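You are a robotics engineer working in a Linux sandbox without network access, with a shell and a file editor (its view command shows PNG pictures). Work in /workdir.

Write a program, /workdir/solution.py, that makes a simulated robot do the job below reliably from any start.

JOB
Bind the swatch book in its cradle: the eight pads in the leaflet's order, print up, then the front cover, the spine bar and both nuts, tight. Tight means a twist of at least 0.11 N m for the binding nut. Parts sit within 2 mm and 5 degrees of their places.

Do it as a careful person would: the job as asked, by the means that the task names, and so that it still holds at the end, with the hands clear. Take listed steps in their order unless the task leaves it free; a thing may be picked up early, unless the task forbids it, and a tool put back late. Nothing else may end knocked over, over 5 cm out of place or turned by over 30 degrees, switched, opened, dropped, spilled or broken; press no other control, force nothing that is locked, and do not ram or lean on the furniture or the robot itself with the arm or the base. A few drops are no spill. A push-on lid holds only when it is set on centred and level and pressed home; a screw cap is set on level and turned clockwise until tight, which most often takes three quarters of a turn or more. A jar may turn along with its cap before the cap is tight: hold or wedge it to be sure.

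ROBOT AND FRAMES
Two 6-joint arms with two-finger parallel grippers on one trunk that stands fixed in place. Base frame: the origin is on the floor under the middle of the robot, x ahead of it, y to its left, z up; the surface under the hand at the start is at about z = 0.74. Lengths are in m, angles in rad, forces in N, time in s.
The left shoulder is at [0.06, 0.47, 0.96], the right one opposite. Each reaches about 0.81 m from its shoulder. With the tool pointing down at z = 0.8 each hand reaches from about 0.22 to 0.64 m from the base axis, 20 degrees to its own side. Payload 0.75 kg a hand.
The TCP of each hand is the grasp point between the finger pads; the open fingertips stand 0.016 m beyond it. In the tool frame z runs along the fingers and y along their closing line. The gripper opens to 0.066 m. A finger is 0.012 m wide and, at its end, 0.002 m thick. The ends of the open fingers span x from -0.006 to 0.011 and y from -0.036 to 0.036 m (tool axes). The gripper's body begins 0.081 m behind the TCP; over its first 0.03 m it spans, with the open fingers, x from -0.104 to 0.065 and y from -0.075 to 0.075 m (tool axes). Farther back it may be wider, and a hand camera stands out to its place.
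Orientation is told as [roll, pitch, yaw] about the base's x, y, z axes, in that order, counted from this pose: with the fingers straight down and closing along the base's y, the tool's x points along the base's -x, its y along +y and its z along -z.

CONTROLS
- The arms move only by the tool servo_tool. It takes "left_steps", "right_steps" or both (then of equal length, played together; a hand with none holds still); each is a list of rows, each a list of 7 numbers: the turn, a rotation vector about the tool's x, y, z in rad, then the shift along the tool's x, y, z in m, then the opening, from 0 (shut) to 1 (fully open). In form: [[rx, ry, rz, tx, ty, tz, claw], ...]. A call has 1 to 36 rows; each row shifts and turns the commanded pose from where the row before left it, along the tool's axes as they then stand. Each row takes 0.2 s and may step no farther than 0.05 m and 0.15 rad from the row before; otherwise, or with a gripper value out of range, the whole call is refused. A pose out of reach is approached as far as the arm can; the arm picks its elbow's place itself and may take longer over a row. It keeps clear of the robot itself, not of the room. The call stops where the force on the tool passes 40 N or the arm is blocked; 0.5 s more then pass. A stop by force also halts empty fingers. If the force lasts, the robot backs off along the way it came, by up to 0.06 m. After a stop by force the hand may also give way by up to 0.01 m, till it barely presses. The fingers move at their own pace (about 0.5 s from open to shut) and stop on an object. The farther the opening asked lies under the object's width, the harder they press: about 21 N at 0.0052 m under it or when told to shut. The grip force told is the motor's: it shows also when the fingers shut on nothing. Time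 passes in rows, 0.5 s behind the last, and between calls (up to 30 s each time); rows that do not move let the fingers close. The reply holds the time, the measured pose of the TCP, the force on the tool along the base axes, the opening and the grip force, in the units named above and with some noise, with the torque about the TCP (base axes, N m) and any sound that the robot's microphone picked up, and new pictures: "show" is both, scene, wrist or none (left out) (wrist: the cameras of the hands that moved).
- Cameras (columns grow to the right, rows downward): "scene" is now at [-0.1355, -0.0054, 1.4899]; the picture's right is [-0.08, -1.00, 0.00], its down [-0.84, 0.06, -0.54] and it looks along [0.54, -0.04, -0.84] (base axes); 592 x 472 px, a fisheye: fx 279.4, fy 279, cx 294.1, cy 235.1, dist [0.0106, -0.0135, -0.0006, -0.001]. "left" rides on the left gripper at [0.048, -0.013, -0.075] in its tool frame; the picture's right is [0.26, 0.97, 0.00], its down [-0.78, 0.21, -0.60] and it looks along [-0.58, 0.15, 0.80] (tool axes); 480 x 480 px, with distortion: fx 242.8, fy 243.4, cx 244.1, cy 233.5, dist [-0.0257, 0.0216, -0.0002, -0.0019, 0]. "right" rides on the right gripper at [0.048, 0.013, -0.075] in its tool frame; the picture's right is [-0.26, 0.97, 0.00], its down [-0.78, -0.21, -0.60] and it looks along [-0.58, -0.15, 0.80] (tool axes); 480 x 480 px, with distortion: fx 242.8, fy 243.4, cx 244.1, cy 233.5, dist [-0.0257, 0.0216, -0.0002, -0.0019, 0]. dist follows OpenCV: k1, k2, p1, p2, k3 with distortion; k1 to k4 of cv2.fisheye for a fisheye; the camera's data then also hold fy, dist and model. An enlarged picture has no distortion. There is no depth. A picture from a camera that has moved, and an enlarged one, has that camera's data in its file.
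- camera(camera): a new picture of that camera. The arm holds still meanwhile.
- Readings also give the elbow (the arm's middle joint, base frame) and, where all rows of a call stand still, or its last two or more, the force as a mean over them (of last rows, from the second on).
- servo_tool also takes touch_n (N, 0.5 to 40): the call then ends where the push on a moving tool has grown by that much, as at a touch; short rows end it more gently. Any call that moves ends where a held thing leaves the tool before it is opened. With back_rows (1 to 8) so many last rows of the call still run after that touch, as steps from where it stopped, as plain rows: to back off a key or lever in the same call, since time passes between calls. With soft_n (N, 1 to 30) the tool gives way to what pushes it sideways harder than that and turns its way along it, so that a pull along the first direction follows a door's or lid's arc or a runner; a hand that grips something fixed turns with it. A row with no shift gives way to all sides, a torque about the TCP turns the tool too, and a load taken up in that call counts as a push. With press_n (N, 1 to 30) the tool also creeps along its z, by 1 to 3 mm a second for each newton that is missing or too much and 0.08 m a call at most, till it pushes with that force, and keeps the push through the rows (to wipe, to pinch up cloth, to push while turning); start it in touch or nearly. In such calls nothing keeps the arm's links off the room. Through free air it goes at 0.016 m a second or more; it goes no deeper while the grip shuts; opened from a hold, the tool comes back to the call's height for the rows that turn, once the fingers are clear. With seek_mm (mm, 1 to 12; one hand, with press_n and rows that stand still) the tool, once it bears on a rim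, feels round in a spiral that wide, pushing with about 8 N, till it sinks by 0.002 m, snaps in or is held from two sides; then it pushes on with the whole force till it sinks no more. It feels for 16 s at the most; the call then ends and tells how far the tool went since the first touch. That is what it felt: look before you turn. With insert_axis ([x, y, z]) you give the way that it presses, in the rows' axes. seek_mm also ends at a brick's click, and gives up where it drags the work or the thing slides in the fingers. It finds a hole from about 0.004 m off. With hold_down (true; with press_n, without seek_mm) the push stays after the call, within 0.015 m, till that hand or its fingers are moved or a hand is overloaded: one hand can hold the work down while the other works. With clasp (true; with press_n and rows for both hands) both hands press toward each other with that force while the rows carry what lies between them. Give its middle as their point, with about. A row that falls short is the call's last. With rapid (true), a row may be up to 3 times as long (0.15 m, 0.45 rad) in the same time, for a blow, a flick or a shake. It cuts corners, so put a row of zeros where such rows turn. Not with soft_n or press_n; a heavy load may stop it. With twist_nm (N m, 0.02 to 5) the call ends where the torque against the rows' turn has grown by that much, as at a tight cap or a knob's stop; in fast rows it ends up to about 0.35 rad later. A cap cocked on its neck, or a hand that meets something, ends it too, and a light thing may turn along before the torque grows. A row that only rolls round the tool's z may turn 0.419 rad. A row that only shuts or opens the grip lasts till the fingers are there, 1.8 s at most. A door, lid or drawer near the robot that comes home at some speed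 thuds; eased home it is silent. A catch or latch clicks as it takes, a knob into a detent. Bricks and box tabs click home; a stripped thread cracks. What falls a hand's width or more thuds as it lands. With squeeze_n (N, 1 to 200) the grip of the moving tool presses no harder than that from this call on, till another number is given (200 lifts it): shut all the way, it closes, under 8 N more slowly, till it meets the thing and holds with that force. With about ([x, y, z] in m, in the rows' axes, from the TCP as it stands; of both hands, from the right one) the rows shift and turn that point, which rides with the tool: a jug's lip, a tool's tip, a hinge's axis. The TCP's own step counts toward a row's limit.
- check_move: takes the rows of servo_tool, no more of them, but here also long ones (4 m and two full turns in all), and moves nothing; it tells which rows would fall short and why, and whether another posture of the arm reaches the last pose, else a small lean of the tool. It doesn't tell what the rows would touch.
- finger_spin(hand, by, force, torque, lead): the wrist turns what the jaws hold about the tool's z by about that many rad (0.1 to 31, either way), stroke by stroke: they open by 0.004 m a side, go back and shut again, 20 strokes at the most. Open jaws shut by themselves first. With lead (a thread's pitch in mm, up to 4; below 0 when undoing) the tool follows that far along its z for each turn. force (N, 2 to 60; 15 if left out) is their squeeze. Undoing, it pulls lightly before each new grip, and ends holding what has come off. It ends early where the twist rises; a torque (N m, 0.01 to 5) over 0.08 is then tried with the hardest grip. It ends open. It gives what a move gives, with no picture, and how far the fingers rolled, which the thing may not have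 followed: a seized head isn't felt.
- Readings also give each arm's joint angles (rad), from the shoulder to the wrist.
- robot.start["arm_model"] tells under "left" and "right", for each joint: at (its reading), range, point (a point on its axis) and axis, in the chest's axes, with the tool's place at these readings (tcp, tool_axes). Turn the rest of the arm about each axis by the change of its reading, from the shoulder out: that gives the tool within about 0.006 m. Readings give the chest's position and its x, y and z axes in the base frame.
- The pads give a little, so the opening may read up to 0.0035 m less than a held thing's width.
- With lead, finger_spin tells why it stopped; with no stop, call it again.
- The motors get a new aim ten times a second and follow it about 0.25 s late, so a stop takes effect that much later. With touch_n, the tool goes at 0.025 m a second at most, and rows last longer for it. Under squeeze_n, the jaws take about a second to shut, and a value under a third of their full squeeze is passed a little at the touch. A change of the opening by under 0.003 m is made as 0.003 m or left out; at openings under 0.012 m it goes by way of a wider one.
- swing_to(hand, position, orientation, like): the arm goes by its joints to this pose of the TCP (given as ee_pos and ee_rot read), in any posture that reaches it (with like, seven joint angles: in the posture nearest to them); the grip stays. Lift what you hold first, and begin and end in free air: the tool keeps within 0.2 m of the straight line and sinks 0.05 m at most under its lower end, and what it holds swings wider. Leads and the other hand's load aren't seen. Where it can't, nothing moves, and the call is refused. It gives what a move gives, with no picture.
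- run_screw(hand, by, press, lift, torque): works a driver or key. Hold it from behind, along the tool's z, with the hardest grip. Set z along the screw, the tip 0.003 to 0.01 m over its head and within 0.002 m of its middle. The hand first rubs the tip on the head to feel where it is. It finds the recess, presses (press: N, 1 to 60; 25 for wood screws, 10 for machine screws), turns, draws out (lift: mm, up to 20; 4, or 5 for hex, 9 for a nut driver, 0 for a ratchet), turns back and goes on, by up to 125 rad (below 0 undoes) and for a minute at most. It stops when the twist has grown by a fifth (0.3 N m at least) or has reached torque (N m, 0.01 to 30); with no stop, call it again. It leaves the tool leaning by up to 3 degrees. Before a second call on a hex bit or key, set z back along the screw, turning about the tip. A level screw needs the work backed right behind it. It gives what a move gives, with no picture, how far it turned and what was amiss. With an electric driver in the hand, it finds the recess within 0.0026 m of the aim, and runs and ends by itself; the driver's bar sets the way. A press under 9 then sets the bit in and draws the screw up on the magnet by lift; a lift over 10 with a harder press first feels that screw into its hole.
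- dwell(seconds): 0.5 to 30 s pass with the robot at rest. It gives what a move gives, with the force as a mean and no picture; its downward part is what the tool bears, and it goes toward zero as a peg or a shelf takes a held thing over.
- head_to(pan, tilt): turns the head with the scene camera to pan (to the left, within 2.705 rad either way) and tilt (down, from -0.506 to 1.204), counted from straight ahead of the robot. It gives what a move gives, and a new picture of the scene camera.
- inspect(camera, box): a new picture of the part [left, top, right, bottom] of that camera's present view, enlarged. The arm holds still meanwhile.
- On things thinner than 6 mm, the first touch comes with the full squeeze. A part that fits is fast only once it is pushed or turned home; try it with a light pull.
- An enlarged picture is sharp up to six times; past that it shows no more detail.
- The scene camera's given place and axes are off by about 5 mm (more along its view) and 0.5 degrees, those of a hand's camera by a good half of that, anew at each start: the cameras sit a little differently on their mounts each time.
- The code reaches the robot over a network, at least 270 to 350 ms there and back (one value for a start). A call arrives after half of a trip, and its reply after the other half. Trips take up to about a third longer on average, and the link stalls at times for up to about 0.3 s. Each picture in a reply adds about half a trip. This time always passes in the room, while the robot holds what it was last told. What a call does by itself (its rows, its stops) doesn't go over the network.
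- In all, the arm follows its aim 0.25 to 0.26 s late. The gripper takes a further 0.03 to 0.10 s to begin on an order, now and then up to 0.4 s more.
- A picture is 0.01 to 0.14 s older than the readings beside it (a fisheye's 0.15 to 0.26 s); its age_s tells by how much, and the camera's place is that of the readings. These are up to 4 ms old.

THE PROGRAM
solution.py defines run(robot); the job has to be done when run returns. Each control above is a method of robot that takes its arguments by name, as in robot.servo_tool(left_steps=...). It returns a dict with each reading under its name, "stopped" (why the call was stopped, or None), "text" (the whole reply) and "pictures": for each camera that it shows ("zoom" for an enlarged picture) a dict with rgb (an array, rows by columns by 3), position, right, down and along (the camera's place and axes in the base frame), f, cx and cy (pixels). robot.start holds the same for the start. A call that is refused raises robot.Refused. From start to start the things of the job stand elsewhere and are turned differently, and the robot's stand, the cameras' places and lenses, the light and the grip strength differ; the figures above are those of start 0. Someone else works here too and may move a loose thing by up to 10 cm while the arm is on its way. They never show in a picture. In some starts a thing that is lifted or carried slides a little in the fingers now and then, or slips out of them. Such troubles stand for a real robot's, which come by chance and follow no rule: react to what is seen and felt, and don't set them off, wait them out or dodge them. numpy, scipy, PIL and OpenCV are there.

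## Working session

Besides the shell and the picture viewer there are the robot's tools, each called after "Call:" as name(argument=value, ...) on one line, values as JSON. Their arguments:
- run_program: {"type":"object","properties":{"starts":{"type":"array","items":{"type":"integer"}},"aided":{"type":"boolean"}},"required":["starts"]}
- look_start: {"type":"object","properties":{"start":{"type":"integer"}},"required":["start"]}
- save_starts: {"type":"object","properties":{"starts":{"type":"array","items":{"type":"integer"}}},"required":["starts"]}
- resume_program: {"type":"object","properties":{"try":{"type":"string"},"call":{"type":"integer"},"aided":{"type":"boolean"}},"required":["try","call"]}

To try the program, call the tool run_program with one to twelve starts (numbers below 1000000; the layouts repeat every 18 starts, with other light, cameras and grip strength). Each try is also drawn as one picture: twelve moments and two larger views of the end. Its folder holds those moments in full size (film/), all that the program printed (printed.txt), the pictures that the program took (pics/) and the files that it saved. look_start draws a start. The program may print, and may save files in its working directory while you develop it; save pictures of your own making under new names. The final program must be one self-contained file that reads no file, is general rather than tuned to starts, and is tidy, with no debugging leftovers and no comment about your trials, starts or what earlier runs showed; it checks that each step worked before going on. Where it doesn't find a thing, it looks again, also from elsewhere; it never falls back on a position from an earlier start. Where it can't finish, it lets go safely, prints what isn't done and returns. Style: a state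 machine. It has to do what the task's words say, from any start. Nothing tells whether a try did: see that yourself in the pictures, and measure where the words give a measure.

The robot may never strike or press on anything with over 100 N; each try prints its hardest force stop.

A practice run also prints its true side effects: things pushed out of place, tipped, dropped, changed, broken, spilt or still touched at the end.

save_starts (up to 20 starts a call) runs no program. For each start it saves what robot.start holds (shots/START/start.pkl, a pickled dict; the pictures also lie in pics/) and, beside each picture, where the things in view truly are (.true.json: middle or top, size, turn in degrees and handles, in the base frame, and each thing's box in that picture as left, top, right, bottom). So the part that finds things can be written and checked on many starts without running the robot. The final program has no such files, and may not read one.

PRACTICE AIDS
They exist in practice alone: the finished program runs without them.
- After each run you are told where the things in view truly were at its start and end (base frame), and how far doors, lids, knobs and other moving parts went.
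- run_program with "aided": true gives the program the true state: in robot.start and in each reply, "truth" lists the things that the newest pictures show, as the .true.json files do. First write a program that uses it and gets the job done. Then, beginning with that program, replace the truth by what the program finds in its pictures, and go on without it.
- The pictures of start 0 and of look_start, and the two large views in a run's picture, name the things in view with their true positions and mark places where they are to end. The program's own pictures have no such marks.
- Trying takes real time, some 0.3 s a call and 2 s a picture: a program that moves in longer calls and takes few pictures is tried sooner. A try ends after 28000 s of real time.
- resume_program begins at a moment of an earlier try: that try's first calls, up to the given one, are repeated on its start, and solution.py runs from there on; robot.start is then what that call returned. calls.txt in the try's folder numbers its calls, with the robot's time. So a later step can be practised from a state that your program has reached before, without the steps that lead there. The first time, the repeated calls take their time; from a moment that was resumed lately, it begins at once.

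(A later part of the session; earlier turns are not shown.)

View /workdir/tmp/m.jpg

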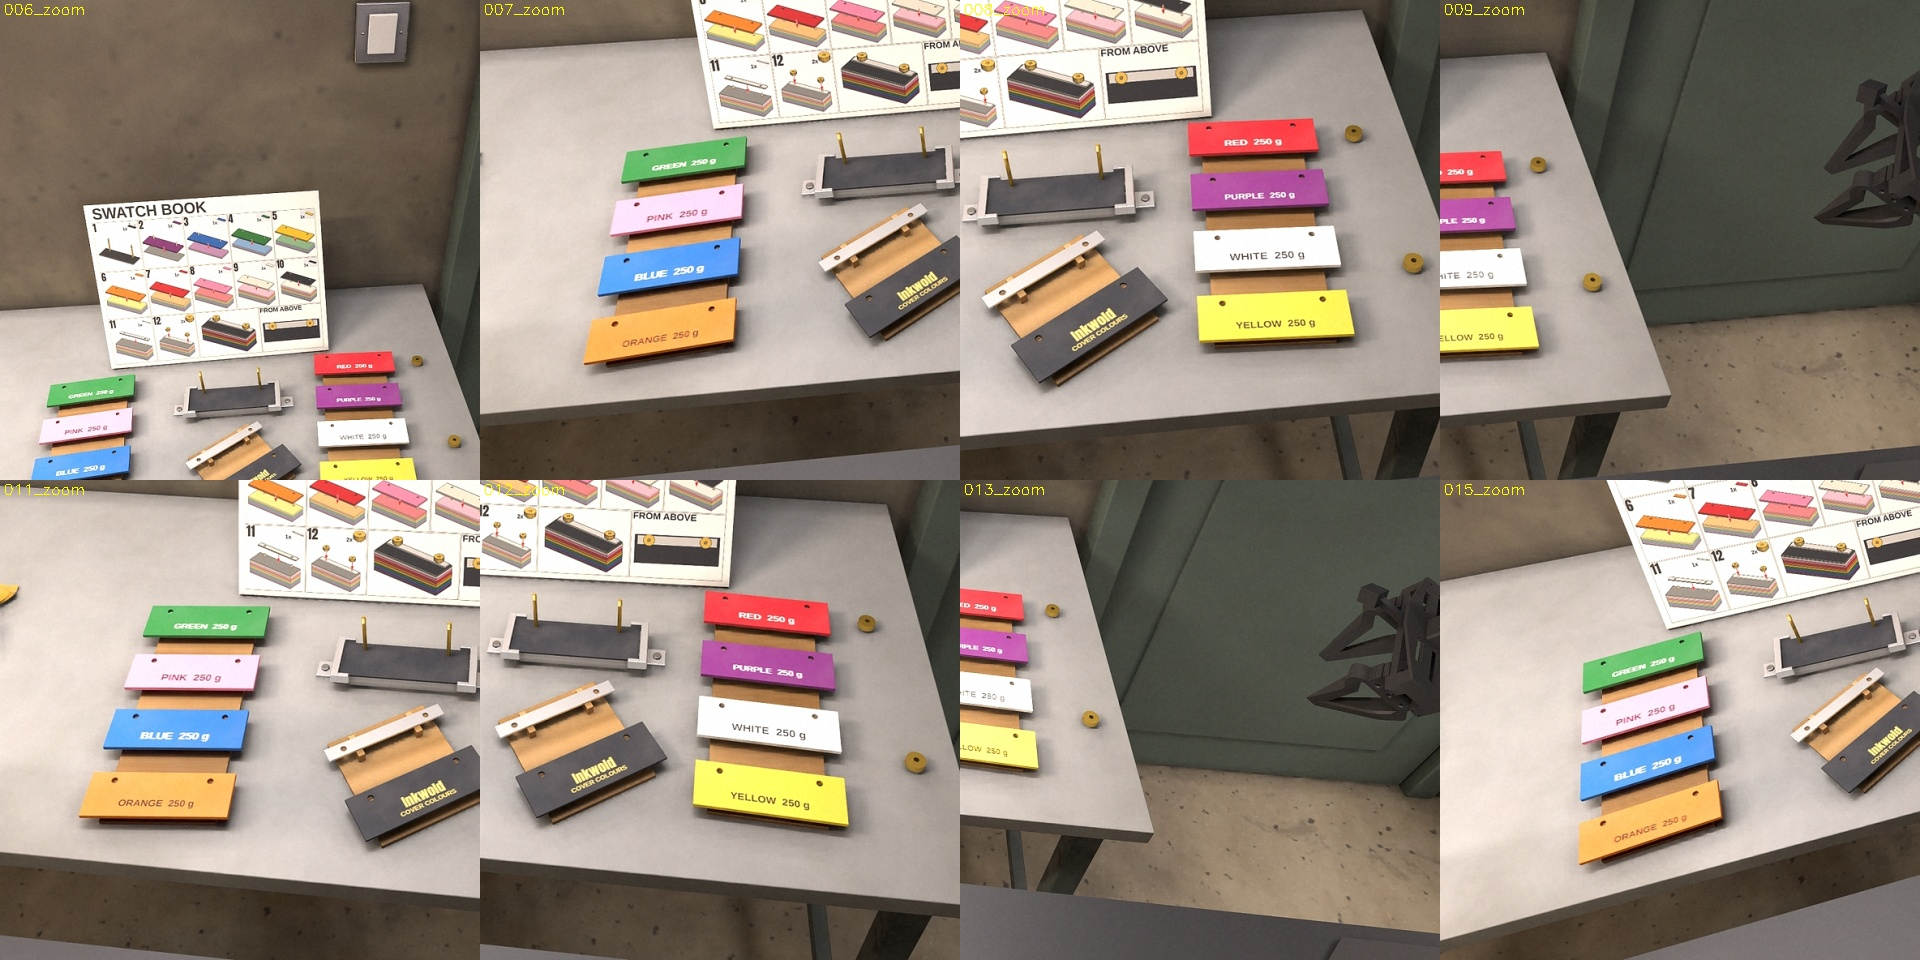

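View /workdir/tmp/stacks.jpg

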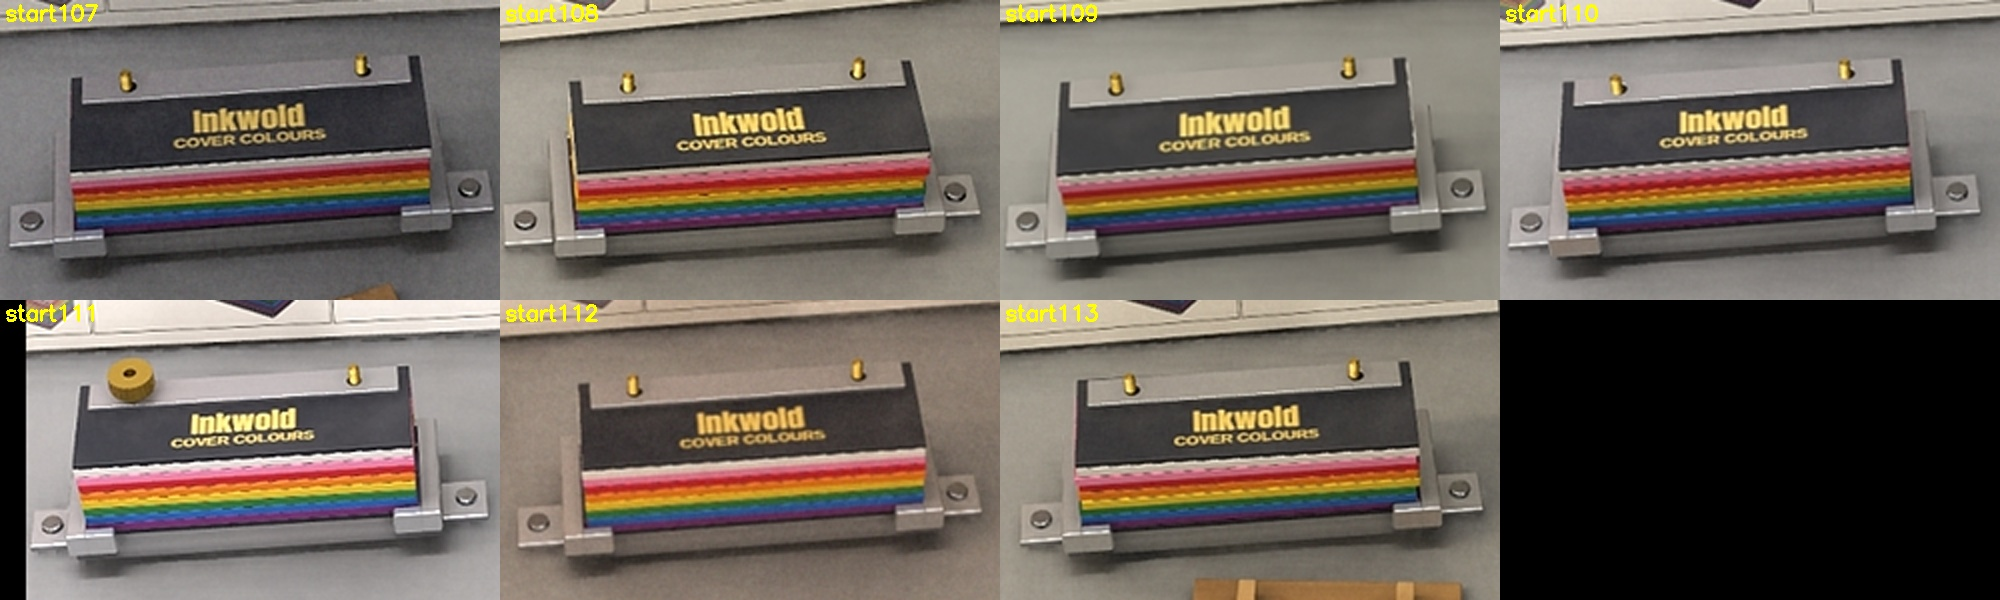

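```bash
cd /workdir && ls && cat src/e_find.py
```

```text
an10.py
an11.py
an12.py
an13.py
an14.py
an15.py
an16.py
an17.py
an18.py
an19.py
an2.py
an20.py
an3.py
an4.py
an5.py
an6.py
an7.py
an8.py
an9.py
build.sh
crop.py
dev.py
devhooks.py
e1.py
e10.py
e11.py
e12.py
e13.py
e14.py
e15.py
e16.py
e17.py
e18.py
e19.py
e2.py
e20.py
e21.py
e22.py
e23.py
e24.py
e25.py
e26.py
e27.py
e28.py
e29.py
e3.py
e30.py
e31.py
e32.py
e33.py
e34.py
e35.py
e36.py
e37.py
e4.py
e5.py
e6.py
e7.py
e8.py
e9.py
ed.py
final.py
final_v8.py
kin0.py
lib0.py
m0.py
m1.py
m2.py
m3.py
m4.py
m5.py
m6.py
m7.py
mont.py
pics
plot.py
res.sh
runs
shots
solution.py
src
src_v1
src_v2
src_v3
src_v4
src_v5
src_v6
src_v7
src_v8
start0
strip.sh
t1.py
t10.py
t11.py
t12.py
t13.py
t14.py
t15.py
t16.py
t17.py
t18.py
t19.py
t2.py
t20.py
t21.py
t22.py
t23.py
t24.py
t25.py
t26.py
t27.py
t28.py
t29.py
t3.py
t30.py
t31.py
t32.py
t4.py
t5.py
t6.py
t7.py
t8.py
t9.py
tmp
vis0.py


# ---------------------------------------------------------------- finding the parts from the head

TABLE_Z, REST_Z, RAIL_Z, BACK_Z, RAIL_PITCH = 0.74, 0.746, 0.758, 0.765, 0.084


class Plan:
    """The table as from straight above, put together from several views; rows run along x, columns along y."""

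    def __init__(self, views, z, low, high, cell):
        self.low, self.cell, self.z = np.array(low), cell, z
        x, y = np.meshgrid(np.arange(low[0], high[0], cell), np.arange(low[1], high[1], cell), indexing="ij")
        points = np.stack([x, y, np.full_like(x, z)], -1)
        total, weight = np.zeros(x.shape + (3,), np.float32), np.zeros(x.shape, np.float32)
        for view in views:
            uv = view.project(points)
            w = np.minimum(uv, np.array(view.rgb.shape[1::-1]) - 1 - uv).min(-1).astype(np.float32) * view.shows(uv)
            total += view.colours(uv) * w[..., None]
            weight += w
        self.known = weight > 0
        self.image = total / np.maximum(weight, 1e-6)[..., None]
        seen = self.image[self.known]
        plain = seen[np.ptp(np.log(seen + 10), axis=1) < 0.35]
        self.grey = np.median(plain[plain.sum(1) > np.percentile(plain.sum(1), 30)], axis=0)
        self.image[~self.known] = self.grey

    def point(self, row, column):
        return self.low + self.cell * np.array([row, column])

    def plates(self, shapes, count):
        """For each shape, the poses at which the picture has the most of its outline."""
        image = np.sqrt(self.image + 8)
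        height, width = image.shape[:2]
        side = int(np.hypot(height, width))
        found = [[] for _ in shapes]
        for yaw in np.radians(np.arange(-180, 0, 3.0)):
            c, s = np.cos(yaw), np.sin(yaw)
            A = np.array([[s, c, 0], [c, -s, 0]])
            A[:, 2] = np.array([width, height]) / 2 - A[:, :2] @ [side / 2, side / 2]
            turned = cv2.warpAffine(image, A, (side, side), flags=cv2.INTER_LINEAR | cv2.WARP_INVERSE_MAP, borderMode=cv2.BORDER_REPLICATE)
            inside = cv2.warpAffine(self.known.astype(np.uint8), A, (side, side), flags=cv2.WARP_INVERSE_MAP)
            along, across = cv2.Sobel(turned, -1, 1, 0, scale=0.125), cv2.Sobel(turned, -1, 0, 1, scale=0.125)
            for shape, best in zip(shapes, found):
                a, b = round(shape.length / 2 / self.cell), round(shape.width / 2 / self.cell)
                long = self.edge_strength(across, (a // 2, 1))
                short = self.edge_strength(along, (1, 3 * b // 2))
                score = sum(np.roll(long, (i * b, j * a // 4), (0, 1)) for i in (1, -1) for j in (3, 1, -1, -3)) / 12
                score = inside * (score + (np.roll(short, a, 1) + np.roll(short, -a, 1)) / 6)
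                if not shape.dull:
                    face = cv2.blur(turned, (3 * a // 2, b)) / np.sqrt(self.grey + 8)
                    score *= (face.min(-1) > 0.92) & (np.ptp(face, axis=-1) < 0.15)
                for v, u in zip(*np.nonzero((score > 0.45) & (score == cv2.dilate(score, np.ones((15, 15)))))):
                    column, row = A @ [u, v, 1]
                    best.append((score[v, u], *self.point(row, column), yaw))
        return [self.distinct(best, count) for best in found]

    def tint(self, colour):
        return np.log((colour + 10) / (self.grey + 10))

    def name(self, colour):
        """The pad or cover that has a colour, or None."""
        gap, name = min((colour_gap(self.tint(colour), name), name) for name in PAD_COLOURS + ["cover"])
        return name if gap < 0.45 else None

    def patches(self, name, count):
        """The poses of patches of about a plate's length that are more like a named colour than what lies around them."""
        gaps, found = colour_gap(self.tint(self.image), name), []
        for level in np.arange(0.1, 0.5, 0.03):
            mask = cv2.morphologyEx(((gaps < level) & self.known).astype(np.uint8), cv2.MORPH_OPEN, np.ones((4, 4)))
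            for outline in cv2.findContours(mask, cv2.RETR_EXTERNAL, cv2.CHAIN_APPROX_SIMPLE)[0]:
                corners = self.low + self.cell * (cv2.boxPoints(cv2.minAreaRect(outline))[:, ::-1] - 0.5)
                width, length = sorted(corners[[0, 2]] - corners[1], key=np.linalg.norm)
                if 0.12 < np.linalg.norm(length) < 0.18 and 0.015 < np.linalg.norm(width) < 0.085:
                    fill = cv2.contourArea(outline) * self.cell ** 2 / np.linalg.norm(length) / np.linalg.norm(width)
                    found.append((fill - 0.3 * level, *corners.mean(0), np.arctan2(length[1], length[0])))
        return self.distinct(found, count)

    def brass(self, colours):
        """How much yellower than the table colours are."""
        tint = self.tint(colours)
        return np.clip(np.minimum(tint[..., 0], tint[..., 1] + 0.05) - tint[..., 2], 0, 1.2)

    def spots(self, count):
        """Small spots that are more like brass than nearly all that lies around them."""
        brass = cv2.GaussianBlur(self.brass(self.image).astype(np.float32), (0, 0), 0.003 / self.cell)
        around = np.sort([np.roll(brass, np.round(way[:2] / self.cell).astype(int), (0, 1)) for way in ring(0, 0.018, 16)[0]], axis=0)
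        score = cv2.GaussianBlur(brass - around[-3], (0, 0), 1.0) * (brass > 0.4)
        peaks = np.nonzero((score > 0.1) & (score == cv2.dilate(score, np.ones((9, 9)))))
        return self.distinct([(score[r, c], *self.point(r, c), 0.0) for r, c in zip(*peaks)], count)

    def locate(self, view, spread):
        """The camera pose near the view's own at which its colours agree best with the plan's, and how well."""
        def marks(image):
            log = np.log(image + 15)
            return log - 0.7 * log.mean(-1, keepdims=True)

        rows, columns = np.nonzero(self.known[::4, ::4])
        points = np.column_stack([self.low + 4 * self.cell * np.column_stack([rows, columns]), np.full(len(rows), self.z)])
        near = view.shows(view.project(points), -40) & (unit(points - view.pose[:3, 3]) @ view.pose[:3, 2] > 0.6)
        if near.sum() < 100:
            return view.pose, 0.0
        keep = np.flatnonzero(near)[::1 + near.sum() // 1200]
        points = points[keep]
        expected = marks(cv2.GaussianBlur(self.image, (0, 0), 1.5))[4 * rows[keep], 4 * columns[keep]]
        seen = marks(cv2.GaussianBlur(view.image, (0, 0), 3))
        random = np.random.default_rng(0)
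        mean, scatter = np.zeros(6), np.diag(np.square(spread))
        for count in [500] + 11 * [120]:
            trials = random.multivariate_normal(mean, scatter, count)
            uv = view.pixels(np.array([apply(inverse(view.pose @ small(x)), points) for x in trials]))
            w = view.shows(uv)[..., None].astype(np.float32)
            a, b = cv2.remap(seen, uv.astype(np.float32), None, cv2.INTER_NEAREST), expected[None]
            a, b = [w * (m - (w * m).sum(1, keepdims=True) / (w.sum(1, keepdims=True) + 1)) for m in (a, b)]
            score = (a * b).sum((1, 2)) / np.sqrt((a * a).sum((1, 2)) * (b * b).sum((1, 2)) + 1e-6)
            best = trials[np.argsort(0.004 * np.square(trials / spread).sum(1) - score)[:16]]
            scatter = 0.3 * scatter + 0.7 * np.cov(best.T) + 0.2 * np.outer(best.mean(0) - mean, best.mean(0) - mean)
            mean = best.mean(0)
        return view.pose @ small(mean), score.max()

    @staticmethod
    def edge_strength(gradient, window):
        g = cv2.blur(gradient, window)
        g = cv2.dilate(cv2.transform(g * g, np.ones((1, 3))), np.ones((3, 1) if window[1] == 1 else (1, 3)))
        return g / (g + 0.35 ** 2)

    @staticmethod
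    def distinct(found, count):
        kept = []
        for _, x, y, yaw in sorted(found, reverse=True):
            if len(kept) < count and all(np.hypot(x - k[0], y - k[1]) > 0.012 for k in kept):
                kept.append((x, y, yaw))
        return kept


COLOURS = {"purple": (0.0, -0.64, 0.05), "blue": (-0.75, -0.14, 0.37), "green": (-0.69, -0.02, -0.52),
           "yellow": (0.5, 0.45, -0.6), "orange": (0.45, 0.03, -0.7), "red": (0.4, -0.78, -0.62),
           "pink": (0.45, 0.12, 0.33), "white": (0.53, 0.56, 0.58), "cover": (-0.65, -0.6, -0.52)}
PAD_COLOURS = list(COLOURS)[:8]


def colour_gap(tint, name):
    """How unlike a named colour a tint is; tints are logarithms of a colour over the table's."""
    d = tint - COLOURS[name]
    return np.hypot(np.linalg.norm(d - d.mean(-1, keepdims=True), axis=-1), 0.6 * d.mean(-1))


def sighted(views, shape, M, reach=7):
    """Fits a flat-lying part; gives its pose, a grade from 0 to 1, and its colour."""
    views = [v for v in views if v.shows(v.project(M[:3, 3]), 0)]
    if not views:
        return M, 0.0, np.zeros(3)
    M, fit = fit_part(views, shape, M, ON_TABLE * [0.004, 0.004, 1, 1, 1, 0.04], reach)
    k = int(np.argmax([s.share for s in fit.searches]))
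    colour = face_colour(views[k], shape, inverse(views[k].pose) @ M)
    if colour is None:
        return M, 0.0, np.zeros(3)
    marks = fit.support(k, (POST,)) if shape is BACK else fit.support(k, (HOLE,))
    return levelled(M), min(fit.support(k, (RIM,)) + 0.1, marks + 0.35, 1.0), colour


def nearest_view(views, point):
    return min(views, key=lambda v: np.abs(v.project(point) - np.array(v.rgb.shape[1::-1]) / 2).max())


def find_plates(plan, views):
    """All plates that lie level in view, as {name: [pose, ...]} with the likeliest first."""
    plates, bars = plan.plates([PAD, BAR], 18)
    seen = []
    for x, y, yaw in plates:
        M, grade, colour = max((sighted(views, PAD, flat(x, y, RAIL_Z + PAD.thickness, yaw + turn)) for turn in (0, np.pi)),
                               key=lambda s: s[1])
        name = plan.name(colour)
        if name != "cover":
            seen += [(name, M, grade)] * (name is not None)
            continue
        back = max((sighted(views, BACK, flat(x + dx, y, BACK_Z, yaw)) for dx in (-0.004, 0.004)), key=lambda s: s[1])
        if back[1] > 0.7:
            seen.append(("back", *back[:2]))
        else:
            seen.append(("cover", *sighted(views, COVER, flat(*M[:2, 3], RAIL_Z + COVER.thickness, yaw_of(M)))[:2]))
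    for x, y, yaw in bars[:8]:
        seen.append(("bar", *sighted(views, BAR, flat(x, y, RAIL_Z + BAR.thickness, yaw))[:2]))
    found = {}
    for name, M, grade in sorted(seen, key=lambda s: -s[2]):
        if grade > 0.7 and all(np.linalg.norm((M - N)[:2, 3]) > 0.015 for N in found.get(name, [])):
            found.setdefault(name, []).append(M)
    return found


def find_nuts(plan, views, ground):
    """The nuts in view, each as its way of lying and its pose, with the likeliest first."""
    found = []
    for x, y, _ in plan.spots(20):
        centre = ground.meets(views[0].pose[:3, 3], np.array([x, y, plan.z]), 0.007)
        view, best = nearest_view(views, centre), (0.0,)
        for shape in LYING_NUTS:
            for yaw in np.arange(0, 2 * np.pi, np.pi / 6) if shape.swivel > 0.1 else [0.0]:
                M = flat(*centre[:2], ground.under(centre[None])[0] + NUT.thickness, yaw)
                M, fit = fit_part([view], shape, M, ON_TABLE * [0.004, 0.004, 1, 1, 1, shape.swivel], 5)
                best = max(best, (fit.support() - 0.04 * (shape.tilt > 0), shape, levelled(M)), key=lambda b: b[0])
        if best[0] > 0.75:
            middle = best[2] @ best[1].middle[:, 3]
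            facing = frame(view.pose[:3, :3], middle[:3])
            inner, outer = (np.sort(plan.brass(view.colours(view.project(apply(facing, np.vstack([ring(0, r, 16)[0] for r in radii]))))))
                            for radii in ((0.003, 0.006), (0.014, 0.016)))
            note("  nut?", best[0], np.degrees(best[1].tilt), best[2][:3, 3] * 1e3, np.degrees(yaw_of(best[2])), np.r_[inner[[8, 16, 20, 24, 28]], outer[[16, 24, 28]]]); snap("nut", view, best[1:]) if DBG else None  #DEV
            found += [best] * int(inner[16] > 0.6 and inner[24] > max(0.72, outer[24] + 0.25))
    return [nut[1:] for nut in sorted(found, key=lambda n: -n[0])]


RAISED_BAR = Plate(0.15, 0.018, 0.003, 0.0, dull=False)  # how large the bar is in the plan when it lies on the book


def find_stray(plan, views, ground, shape, name):
    """The pose of a plate that may lie at any height and tilted, or None."""
    places = sum(plan.plates([BAR, RAISED_BAR], 5), []) if shape is BAR else plan.patches(name, 3)
    best = 0.93 if shape is BAR else 0.7, None
    for x, y, yaw in places:
        point = np.array([x, y, plan.z])
        M = flat(*max(point, ground.meets(views[0].pose[:3, 3], point, shape.thickness), key=lambda p: p[2]), yaw)
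        view = nearest_view(views, M[:3, 3])
        colour = face_colour(view, shape, inverse(view.pose) @ M)
        if colour is None or shape.dull and plan.name(colour) != name:
            continue
        across = unit(np.cross(view.pose[:3, 3] - M[:3, 3], M[:3, 0])) @ M[:3, :3]
        for pitch, roll, turn in product((0, 0.2, -0.2), (0, 0.25, -0.25, 0.5, -0.5), (0, np.pi)[:2 - (shape is BAR)]):
            guess = M @ frame(rot(pitch * across) @ rot(roll * EX) @ rot(turn * EZ))
            N, fit = fit_part([view], shape, guess, np.array([0.02, 0.02, 0.02, 0.15, 0.1, 0.06]), 12)
            grade = 0.6 * fit.support(0, (RIM,)) + 0.4 * fit.support(0, (HOLE,)) - 0.1 * tilt_of(N)
            grade -= 20 * max(0.0, TABLE_Z - 0.003 - apply(N, shape.hull)[:, 2].min())
            if grade > best[0]:
                best = grade, N
    note("stray", name, len(places), best[0], None if best[1] is None else (best[1][:3, 3] * 1e3, np.degrees(rotvec(levelled(best[1])[:3, :3].T @ best[1][:3, :3])), np.degrees(yaw_of(best[1]))))  #DEV
    if best[1] is not None: snap("stray", min(views, key=lambda v: np.abs(v.project(best[1][:3, 3]) - 296).max()), (shape, best[1]))  #DEV
    return best[1]


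def read_leaflet(view):
    """The pads' colours as panels 2 to 9 of the leaflet show them and the leaflet's corners in the picture, or None."""
    light = cv2.GaussianBlur(view.image.min(-1), (0, 0), 0.8)
    readings = []
    for level in np.percentile(light, 98) * np.arange(0.92, 0.6, -0.04):
        paper = cv2.morphologyEx((light > level).astype(np.uint8), cv2.MORPH_CLOSE, np.ones((5, 5)))
        paper = cv2.drawContours(paper, cv2.findContours(paper, cv2.RETR_EXTERNAL, cv2.CHAIN_APPROX_NONE)[0], -1, 1, -1)
        outlines = cv2.findContours(cv2.morphologyEx(paper, cv2.MORPH_OPEN, np.ones((31, 31))), cv2.RETR_EXTERNAL, cv2.CHAIN_APPROX_NONE)[0]
        if not outlines:
            continue
        outline = max(outlines, key=cv2.contourArea)[:, 0]
        corners = np.float32([outline[np.argmax(outline @ way)] for way in ((-1, -1), (1, -1), (1, 1), (-1, 1))])
        if cv2.contourArea(corners) < 0.05 * light.size:
            continue
        sheet = cv2.warpPerspective(view.image, cv2.getPerspectiveTransform(corners, np.float32([[0, 0], [500, 0], [500, 400], [0, 400]])), (500, 400))
        white = np.percentile(sheet.reshape(-1, 3), 75, axis=0)
        tints = []
        for panel in range(1, 9):
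            u, v = 58 + 96 * (panel % 5), 99 + 114 * (panel // 5)
            tints.append(np.log((np.median(sheet[v - 4:v + 5, u - 18:u + 19], axis=(0, 1)) + 10) / (white + 10)) + 0.5)
        gaps = np.array([[colour_gap(tint, name) for name in PAD_COLOURS] for tint in tints])
        panels, colours = linear_sum_assignment(gaps)
        readings.append((gaps[panels, colours].max(), [PAD_COLOURS[k] for k in colours], corners))
    best = min(readings, key=lambda r: r[0], default=None)
    return best[1:] if best and best[0] < 0.4 else None


class Head:
    """The scene camera. Its axes, levelled on the pads, are the table's axes for everything else."""

    AIMS = [(-0.1, 0.8), (0.1, 0.7), (-0.3, 0.9)]

    def __init__(self, robot):
        self.robot, self.error, self.turns, self.levelled = robot, np.eye(4), 0, False
        self.whole = self.leaflet = self.plan = None

    def turn(self):
        """Takes the next of its aims."""
        pan, tilt = self.AIMS[self.turns % len(self.AIMS)]
        self.turns += 1
        self.whole = View(self.robot.head_to(pan=pan, tilt=tilt)["pictures"]["scene"])

    def zoom(self, point, half):
        size = np.array(self.whole.rgb.shape[1::-1])
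        u, v = np.clip(self.whole.project(np.array(point, float)), half, size - half).astype(int).tolist()
        view = View(self.robot.inspect(camera="scene", box=[u - half, v - half, u + half, v + half])["pictures"]["zoom"])
        view.pose = self.whole.pose @ self.error @ inverse(self.whole.pose) @ view.pose
        if self.leaflet is not None:
            view.cover(self.leaflet @ view.pose[:3, :3], 3)
        return view

    def aside(self, seen, point):
        """How far a point lies from the line of sight to another."""
        eye = self.views[0].pose[:3, 3]
        return np.linalg.norm(np.cross(unit(seen - eye), point - eye))

    def read_order(self):
        view = self.zoom([0.8, 0.02, 0.87], 100)
        reading = read_leaflet(view)
        if reading:
            self.leaflet = view.rays(reading[1])
            return reading[0]
        return None

    def survey(self):
        self.views = [self.zoom([0.49, y, 0.76], 70) for y in (0.24, -0.07, -0.38)]
        self.draw()

    def draw(self):
        self.plan = Plan(self.views, 0.762, (0.22, -0.6), (0.82, 0.5), 0.002)

    def level(self, names, found):
        """Levels the camera on the named pads, and finds the plates anew."""
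        for _ in range(2):
            self.tilt([found[name][0] for name in names if name in found])
            self.draw()
            found = find_plates(self.plan, self.views)
        self.levelled = True
        return found

    def tilt(self, pads):
        """Corrects the camera's height and tilt so that pads on their rails come out at their true size."""
        eye = self.views[0].pose[:3, 3].copy()
        H, g = np.diag(1 / np.square([0.008, 0.01, 0.01])), np.zeros(3)
        for M in pads:
            N, _ = fit_part([v for v in self.views if v.shows(v.project(M[:3, 3]), 30)], PAD, M, np.array([0.03] * 3 + [0.01, 0.01, 0.04]), 4)
            lever = np.array([1, N[1, 3] - eye[1], eye[0] - N[0, 3]]) / 0.001
            H += np.outer(lever, lever)
            g += lever * (M[2, 3] - N[2, 3]) / 0.001
        x = np.linalg.solve(H, g)
        change = shift(eye) @ small([0, 0, x[0], x[1], x[2], 0]) @ shift(-eye)
        self.error = inverse(self.whole.pose) @ change @ self.whole.pose @ self.error
        self.leaflet = self.leaflet @ change[:3, :3].T
        for view in self.views:
            view.pose = change @ view.pose
```

```bash
cd /workdir && ls runs | tail -20 && ls runs/056_start106 runs/056_start106/pics | head -60 && cat runs/056_start106/printed.txt && cat t15.py t19.py t31.py
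```

```text
049_start16
049_start5
049_start9
050_start79
051_start98
052_start98
053_start98
054_start98
055_start102
055_start103
055_start104
055_start105
056_start106
056_start107
056_start108
056_start109
056_start110
056_start111
056_start112
056_start113
runs/056_start106:
calls.txt
film
film.png
pics
printed.txt
solution.py

runs/056_start106/pics:
000_left.json
000_left.png
000_right.json
000_right.png
000_scene.json
000_scene.png
005_scene.json
005_scene.png
006_zoom.json
006_zoom.png
007_zoom.json
007_zoom.png
008_zoom.json
008_zoom.png
009_zoom.json
009_zoom.png
010_scene.json
010_scene.png
011_zoom.json
011_zoom.png
012_zoom.json
012_zoom.png
013_zoom.json
013_zoom.png
014_scene.json
014_scene.png
015_zoom.json
015_zoom.png
016_zoom.json
016_zoom.png
017_zoom.json
017_zoom.png
018_scene.json
018_scene.png
019_zoom.json
019_zoom.png
020_zoom.json
020_zoom.png
021_zoom.json
021_zoom.png
022_scene.json
022_scene.png
023_zoom.json
023_zoom.png
024_zoom.json
024_zoom.png
025_zoom.json
025_zoom.png
026_scene.json
026_scene.png
027_zoom.json
In survey: not found: pink
In survey: not found: pink
In survey: not found: pink
In survey: not found: pink
In survey: not found: pink
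In survey: not found: pink
In survey: not found: pink
In survey: not found: pink
Not done: purple, blue, green, yellow, orange, red, pink, white, cover, bar, first nut, second nut, first nut again
# offline replay of the looks at the finished stack
import sys,re,glob,json,gzip,pickle,os
src=sys.argv[1]
exec(''.join(open(f).read() for f in sorted(glob.glob(src+'/*.py')))+open('devhooks.py').read())
def note(*a): LOG.append(a)
SN=[]
_snap=snap
def keep(tag,im): SN.append(im)
LOG=[]
class R:
    def camera(s,camera): return {'pictures':{camera:s.pic}}
def load(d):
    calls=[l.split() for l in open(d+'/calls.txt')]
    pics=sorted([f for f in os.listdir(d+'/pics') if f.endswith('png')],key=lambda f:int(f.split('_')[0]))[3:]
    rec=np.loadtxt(d+'/rec.txt'); P={};Q={};i=j=0; last={}
    for c in calls:
        n=int(c[0])
        if c[3] in('camera','inspect','head_to'): P[n]=pics[i]; i+=1; Q[n]=dict(last)
        elif c[3] in('servo_tool','swing_to'): last['left' if rec[j,0] else 'right']=rec[j,1:7]; j+=1
    return P,Q
def picture(d,f):
    p=json.load(open(d+'/pics/'+f[:-3]+'json')); p['rgb']=cv2.imread(d+'/pics/'+f)[...,::-1]; return p
if __name__=='__main__':
  for d in sorted(glob.glob('runs/043_*')):
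    P,Q=load(d); L=open(d+'/log.txt').read().splitlines(); r=R(); b=None; n=0
    for k,l in enumerate(L):
        c=int(l.split()[0])
        if '== set_nut' in l:
            b,_=resumed(r,d[5:],c); n=0; tip=None
        elif '==' in l: b=None
        if b is None: continue
        arm=b.arm
        if ' touch ' in l: tip=b.post(POST_HEIGHT)[2]+float(l.split()[-1])/1e3; b0=b.parts['back']
        if re.match(r' *\d+ book ',l) and n<6:
            n+=1
            arm.q=Q[c][arm.hand]; r.pic=picture(d,P[c]); LOG.clear()
            ok=b.see_book(arm,b.top,b.stacked,[NUTS[b.todo[0]]])
            eye=(arm.tool@arm.mount)[:3,3]; p=b.post(POST_HEIGHT); p2=eye+(p-eye)*(tip-eye[2])/(p[2]-eye[2])
            tr=next(x for x in L[k:] if 'TRIAL' in x); dp=[x for x in L[k:L.index(tr,k)] if 'dip' in x][-1]
            at=np.array(re.search(r'\[(.*?)\]',dp).group(1).split(),float); dep=float(tr.split()[3])
            ax=b.placing[:2,:2].T
            print(d[-2:],c,b.todo[0][:3],arm.hand[0],ok,'seen-felt %5.1f'%((p[2]-tip)*1e3),'ON ' if dep>1.8 else 'off','nut-seen',ax@(at[:2]-p[:2]*1e3),'nut-ray',ax@(at[:2]-p2[:2]*1e3),np.round(LOG[0][3],2))
            if len(sys.argv)>2: cv2.imwrite('tmp/bk_%s_%d.jpg'%(d[-2:],c),SN[-1][...,::-1])
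# replay of a survey and the stray finder
import sys,time; args=sys.argv[1:]; sys.argv=['x','src']
s=open('t15.py').read().split("if __name__")[0]; exec(s)
class R2:
    def __init__(s,d,P,c): s.d,s.P,s.c=d,P,c
    def nxt(s):
        s.c=min(k for k in s.P if k>s.c); return picture(s.d,s.P[s.c])
    def inspect(s,**k): return {'pictures':{'zoom':s.nxt()}}
    def head_to(s,**k): return {'pictures':{'scene':s.nxt()}}
for a in args:
    run,ck=a.split(':'); d='runs/'+run; ck=int(ck); P,Q=load(d); r=R2(d,P,ck)
    b,_=resumed(r,run,ck); b.head.whole.rgb=np.zeros((472,592,3))
    for k in range(3):
        b.head.survey(b.ground()); LOG.clear(); t=time.time()
        M=find_stray(b.head.plan,b.head.views,b.shape,b.todo[0]); print(a,*LOG[0],round(time.time()-t,1))
        b.head.turn()
for k,im in enumerate(SN): cv2.imwrite('tmp/s%d.jpg'%k,im[...,::-1])
import sys,time; args=sys.argv[1:]; sys.argv=['x','src']
exec(open('t19.py').read().split("for a in args")[0].split("sys.argv=['x','src']")[1])
from multiprocessing import Pool
def load(d):
    calls=[int(l.split()[0]) for l in open(d+'/calls.txt') if l.split()[3] in('camera','inspect','head_to')]
    pics=sorted([f for f in os.listdir(d+'/pics') if f.endswith('png')],key=lambda f:int(f.split('_')[0]))
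    return dict(zip(calls[::-1],pics[::-1])),None
def one(a):
    run,ck=a; d='runs/'+run; P,Q=load(d); r=R2(d,P,ck)
    b,_=resumed(r,run,ck); b.head.whole.rgb=np.zeros((472,592,3))
    if len(b.misses)>1: b.head.turn()
    b.head.survey(); LOG.clear(); t=time.time()
    M=find_stray(b.head.plan,b.head.views,b.ground(),b.shape,b.todo[0])
    return '%s %d n=%d %.3f %s %.1fs'%(run,ck,LOG[0][2],LOG[0][3],None if M is None else (np.round(LOG[0][4][0]).tolist(),np.round(LOG[0][4][1]).tolist(),round(LOG[0][4][2])),time.time()-t)
J=[(d[5:],int(l.split()[0])) for d in args for l in open(d+'/log.txt') if '== survey' in l and 'nut' not in l]
with Pool(2) as p: print('\n'.join(p.map(one,J)))
```

```bash
cd /workdir && grep -n "def survey" -A75 src/g_job.py && grep -n "def face_colour" -A25 src/*.py && grep -n "colour_gap\|\.name(\|\.tint(\|COLOURS" src/*.py && nproc && cat runs/056_start106/calls.txt | head -14
```

```text
94:    def survey(self):
95-        self.use(None)
96-        self.tipped = None
97-        if self.head.whole is None or len(self.misses) > 1:
98-            self.head.turn()
99-        for _ in Head.AIMS:
100-            missing = self.find()
101-            note("survey", missing, {k: np.round(M[:3, 3], 3).tolist() for k, M in self.parts.items()}, [(s.tilt, M[:3, 3] * 1e3) for s, M in self.nuts]); keep("plan", self.head.plan.image if self.head.plan else np.zeros((9, 9, 3)))  #DEV
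102-            truth_all(self)  #DEV
103-            if not missing:
104-                return self.choose if self.calibrated else self.calibrate
105-            self.head.turn()
106-        raise Trouble("not found: " + ", ".join(missing))
107-
108-    def sight(self, arm):
109-        """Finds a hand's camera from the parts in its picture, and refits the arm's errors."""
110-        view = arm.look()
111-        guesses = [self.head.plan.locate(view, np.repeat([0.012, 0.045], 3) * (0.5 if arm.sightings else 1))[0], view.pose]
112-        best = 0, None, None
113-        for view.pose in guesses:
114-            names = [name for name, M in self.parts.items() if name != "back" and 0.03 < (inverse(view.pose) @ M)[2, 3] < 0.35
115-                     and view.shows(view.project(apply(M, shape_of(name).face))).mean() > 0.4]
116-            for reach in (18, 8) if names else ():
117-                fit = Fit([(view, shape_of(name), lambda x, M=self.parts[name]: inverse(view.pose @ small(x)) @ M) for name in names],
118-                          np.repeat([0.015, 0.08], 3), reach)
119-                view.pose = view.pose @ small(fit.x)
120-            support = [fit.support(k, (RIM,)) for k in range(len(names))]
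121-            if sum(support) > best[0] and np.median(support) > 0.6:
122-                best = sum(support), view.pose, fit.information
123-        note("sight", arm.hand, best[0], None if best[1] is None else gap(arm.tool @ arm.mount, best[1]) * 1e3)  #DEV
124-        if best[1] is not None:
125-            arm.sightings.append((arm.q.copy(), *best[1:]))
126-            arm.refit()
127-
128-    def calibrate(self):
129-        """Lets both hands look at the parts from several sides, to learn where they truly are."""
130-        before = dict(self.parts)
131-        for arm in self.arms:
132-            self.use(arm)
133-            arm.sightings, arm.errors = [], 0 * arm.errors
134-            own = sorted((M[:3, 3] for name, M in self.parts.items() if shape_of(name) is PAD), key=lambda p: arm.inward * p[1])[:4]
135-            near, far = min(own, key=lambda p: p[0]), max(own, key=lambda p: p[0])
136-            middle, book = self.parts["bar"][:3, 3], self.parts["back"][:3, 3]
137-            looks = [((near + far) / 2, 0.13, 0.0, 0.6), (near, 0.1, 0.4, 0.4), (0.3 * near + 0.7 * far, 0.09, -0.6, 0.7),
138-                     (middle - [0.02, 0.04 * arm.inward, 0], 0.1, 0.0, 0.65), ((book + middle) / 2 - 0.08 * arm.inward * EY, 0.12, -0.5, 0.8),
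139-                     ((near + far) / 2, 0.1, -1.2, 0.6)]
140-            for point, height, turn, lean in looks:
141-                arm.travel(frame(leaning(arm.inward * (np.pi / 2 + turn), lean), point + height * EZ))
142-                arm.mounted = arm.mounted or arm.measure_mount()
143-                if arm.mounted:
144-                    self.sight(arm)
145-            note(arm.hand, "errors", arm.errors * 1e3)  #DEV
146-        self.use(None)
147-        missing = self.find()
148-        note("moved", missing, {k: np.round(gap(M, self.parts[k])[[0, 1, 5]] * 1e3, 1).tolist() for k, M in before.items() if distance(M, self.parts[k]) > 0.001}); keep("plan", self.head.plan.image)  #DEV
149-        if missing or any(distance(M, self.parts[name]) > 0.004 for name, M in before.items() if name != "back"):
150-            raise Trouble("things were moved while the hands looked at them")
151-        if any(len(arm.sightings) < 4 for arm in self.arms):
152-            raise Trouble("a hand's camera doesn't show the parts")
153-        self.calibrated, self.troubles = True, 0
154-        return self.choose
155-
156-    def see(self, arm, shape, M, spread, reach, least=0.65):
157-        """A part's pose by a hand's picture, looked for around M with a spread along and about its axes; None if it isn't there."""
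158-        view, spread = arm.look(), np.array(spread)
159-        for other in self.arms:
160-            if other is not arm and other.held is not None:
161-                Fingers(other.width).hide(view, inverse(view.pose) @ other.tool)
162-        steps = [2 * sign * np.eye(6)[k] * spread for k in (1, 0, 4, 5, 2, 3) if spread[k] > 0.001 for sign in (1, -1)]
163-        best = 0.0, None
164-        for step in [np.zeros(6)] + steps:
165-            N, fit = fit_part([view], shape, M @ small(step), spread, reach)
166-            share = 0.5 if shape is NUT else 0.25
167-            grade = (1 - share) * fit.support(0, (RIM,)) + share * fit.support(0, (HOLE,))
168-            if grade > best[0] + 0.02:
169-                best = grade, N
src/d_fit.py:133:def face_colour(view, shape, M, near=None):
src/d_fit.py-134-    """The colour of a part's top face, as a whole or near some points of it; M leads from the part's axes to the camera's."""
src/d_fit.py-135-    uv = view.pixels(apply(M, shape.face))
src/d_fit.py-136-    seen = view.shows(uv)
src/d_fit.py-137-    if seen.sum() < 4:
src/d_fit.py-138-        return None
src/d_fit.py-139-    colours = view.colours(uv)[seen]
src/d_fit.py-140-    return np.median(colours if near is None else colours[np.argsort(np.abs(near[:, :1] - shape.face[seen, 0]))[:, :10]], axis=-2)
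src/d_fit.py-141-
src/d_fit.py-142-
src/d_fit.py-143-class EdgeSearch:
src/d_fit.py-144-    """The colour steps that lie near a shape's expected edges in one picture."""
src/d_fit.py-145-
src/d_fit.py-146-    def __init__(self, view, shape, place, x, reach):
src/d_fit.py-147-        M = place(x)
src/d_fit.py-148-        P, T, out, kind = shape.edges(inverse(M)[:3, 3])
src/d_fit.py-149-        X = apply(M, P)
src/d_fit.py-150-        uv = view.pixels(X)
src/d_fit.py-151-        seen = view.shows(uv) & (X[:, 2] > 0.02)
src/d_fit.py-152-        P, T, out, uv, self.kind = P[seen], T[seen], out[seen], uv[seen], kind[seen]
src/d_fit.py-153-        self.share, self.empty = seen.mean(), seen.sum() < 6
src/d_fit.py-154-        if self.empty:
src/d_fit.py-155-            return
src/d_fit.py-156-        along = unit(view.pixels(apply(M, P + 1e-4 * T)) - uv)
src/d_fit.py-157-        normal = along[:, ::-1] * [1, -1]
src/d_fit.py-158-        normal *= np.where(np.sum(normal * (view.pixels(apply(M, P + 1e-4 * out)) - uv), 1) < 0, -1, 1)[:, None]
src/e_find.py:63:        gap, name = min((colour_gap(self.tint(colour), name), name) for name in PAD_COLOURS + ["cover"])
src/e_find.py:68:        gaps, found = colour_gap(self.tint(self.image), name), []
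src/e_find.py:81:        tint = self.tint(colours)
src/e_find.py:136:COLOURS = {"purple": (0.0, -0.64, 0.05), "blue": (-0.75, -0.14, 0.37), "green": (-0.69, -0.02, -0.52),
src/e_find.py:139:PAD_COLOURS = list(COLOURS)[:8]
src/e_find.py:142:def colour_gap(tint, name):
src/e_find.py:144:    d = tint - COLOURS[name]
src/e_find.py:173:        name = plan.name(colour)
src/e_find.py:224:        if colour is None or shape.dull and plan.name(colour) != name:
src/e_find.py:259:        gaps = np.array([[colour_gap(tint, name) for name in PAD_COLOURS] for tint in tints])
src/e_find.py:261:        readings.append((gaps[panels, colours].max(), [PAD_COLOURS[k] for k in colours], corners))
2
1 5.7 s servo_tool
2 12.2 s servo_tool
3 13.7 s head_to
4 14.2 s inspect
5 14.8 s inspect
6 15.3 s inspect
7 15.8 s inspect
8 22.0 s head_to
9 22.5 s inspect
10 23.0 s inspect
11 23.5 s inspect
12 29.5 s head_to
13 30.0 s inspect
14 30.5 s inspect
```

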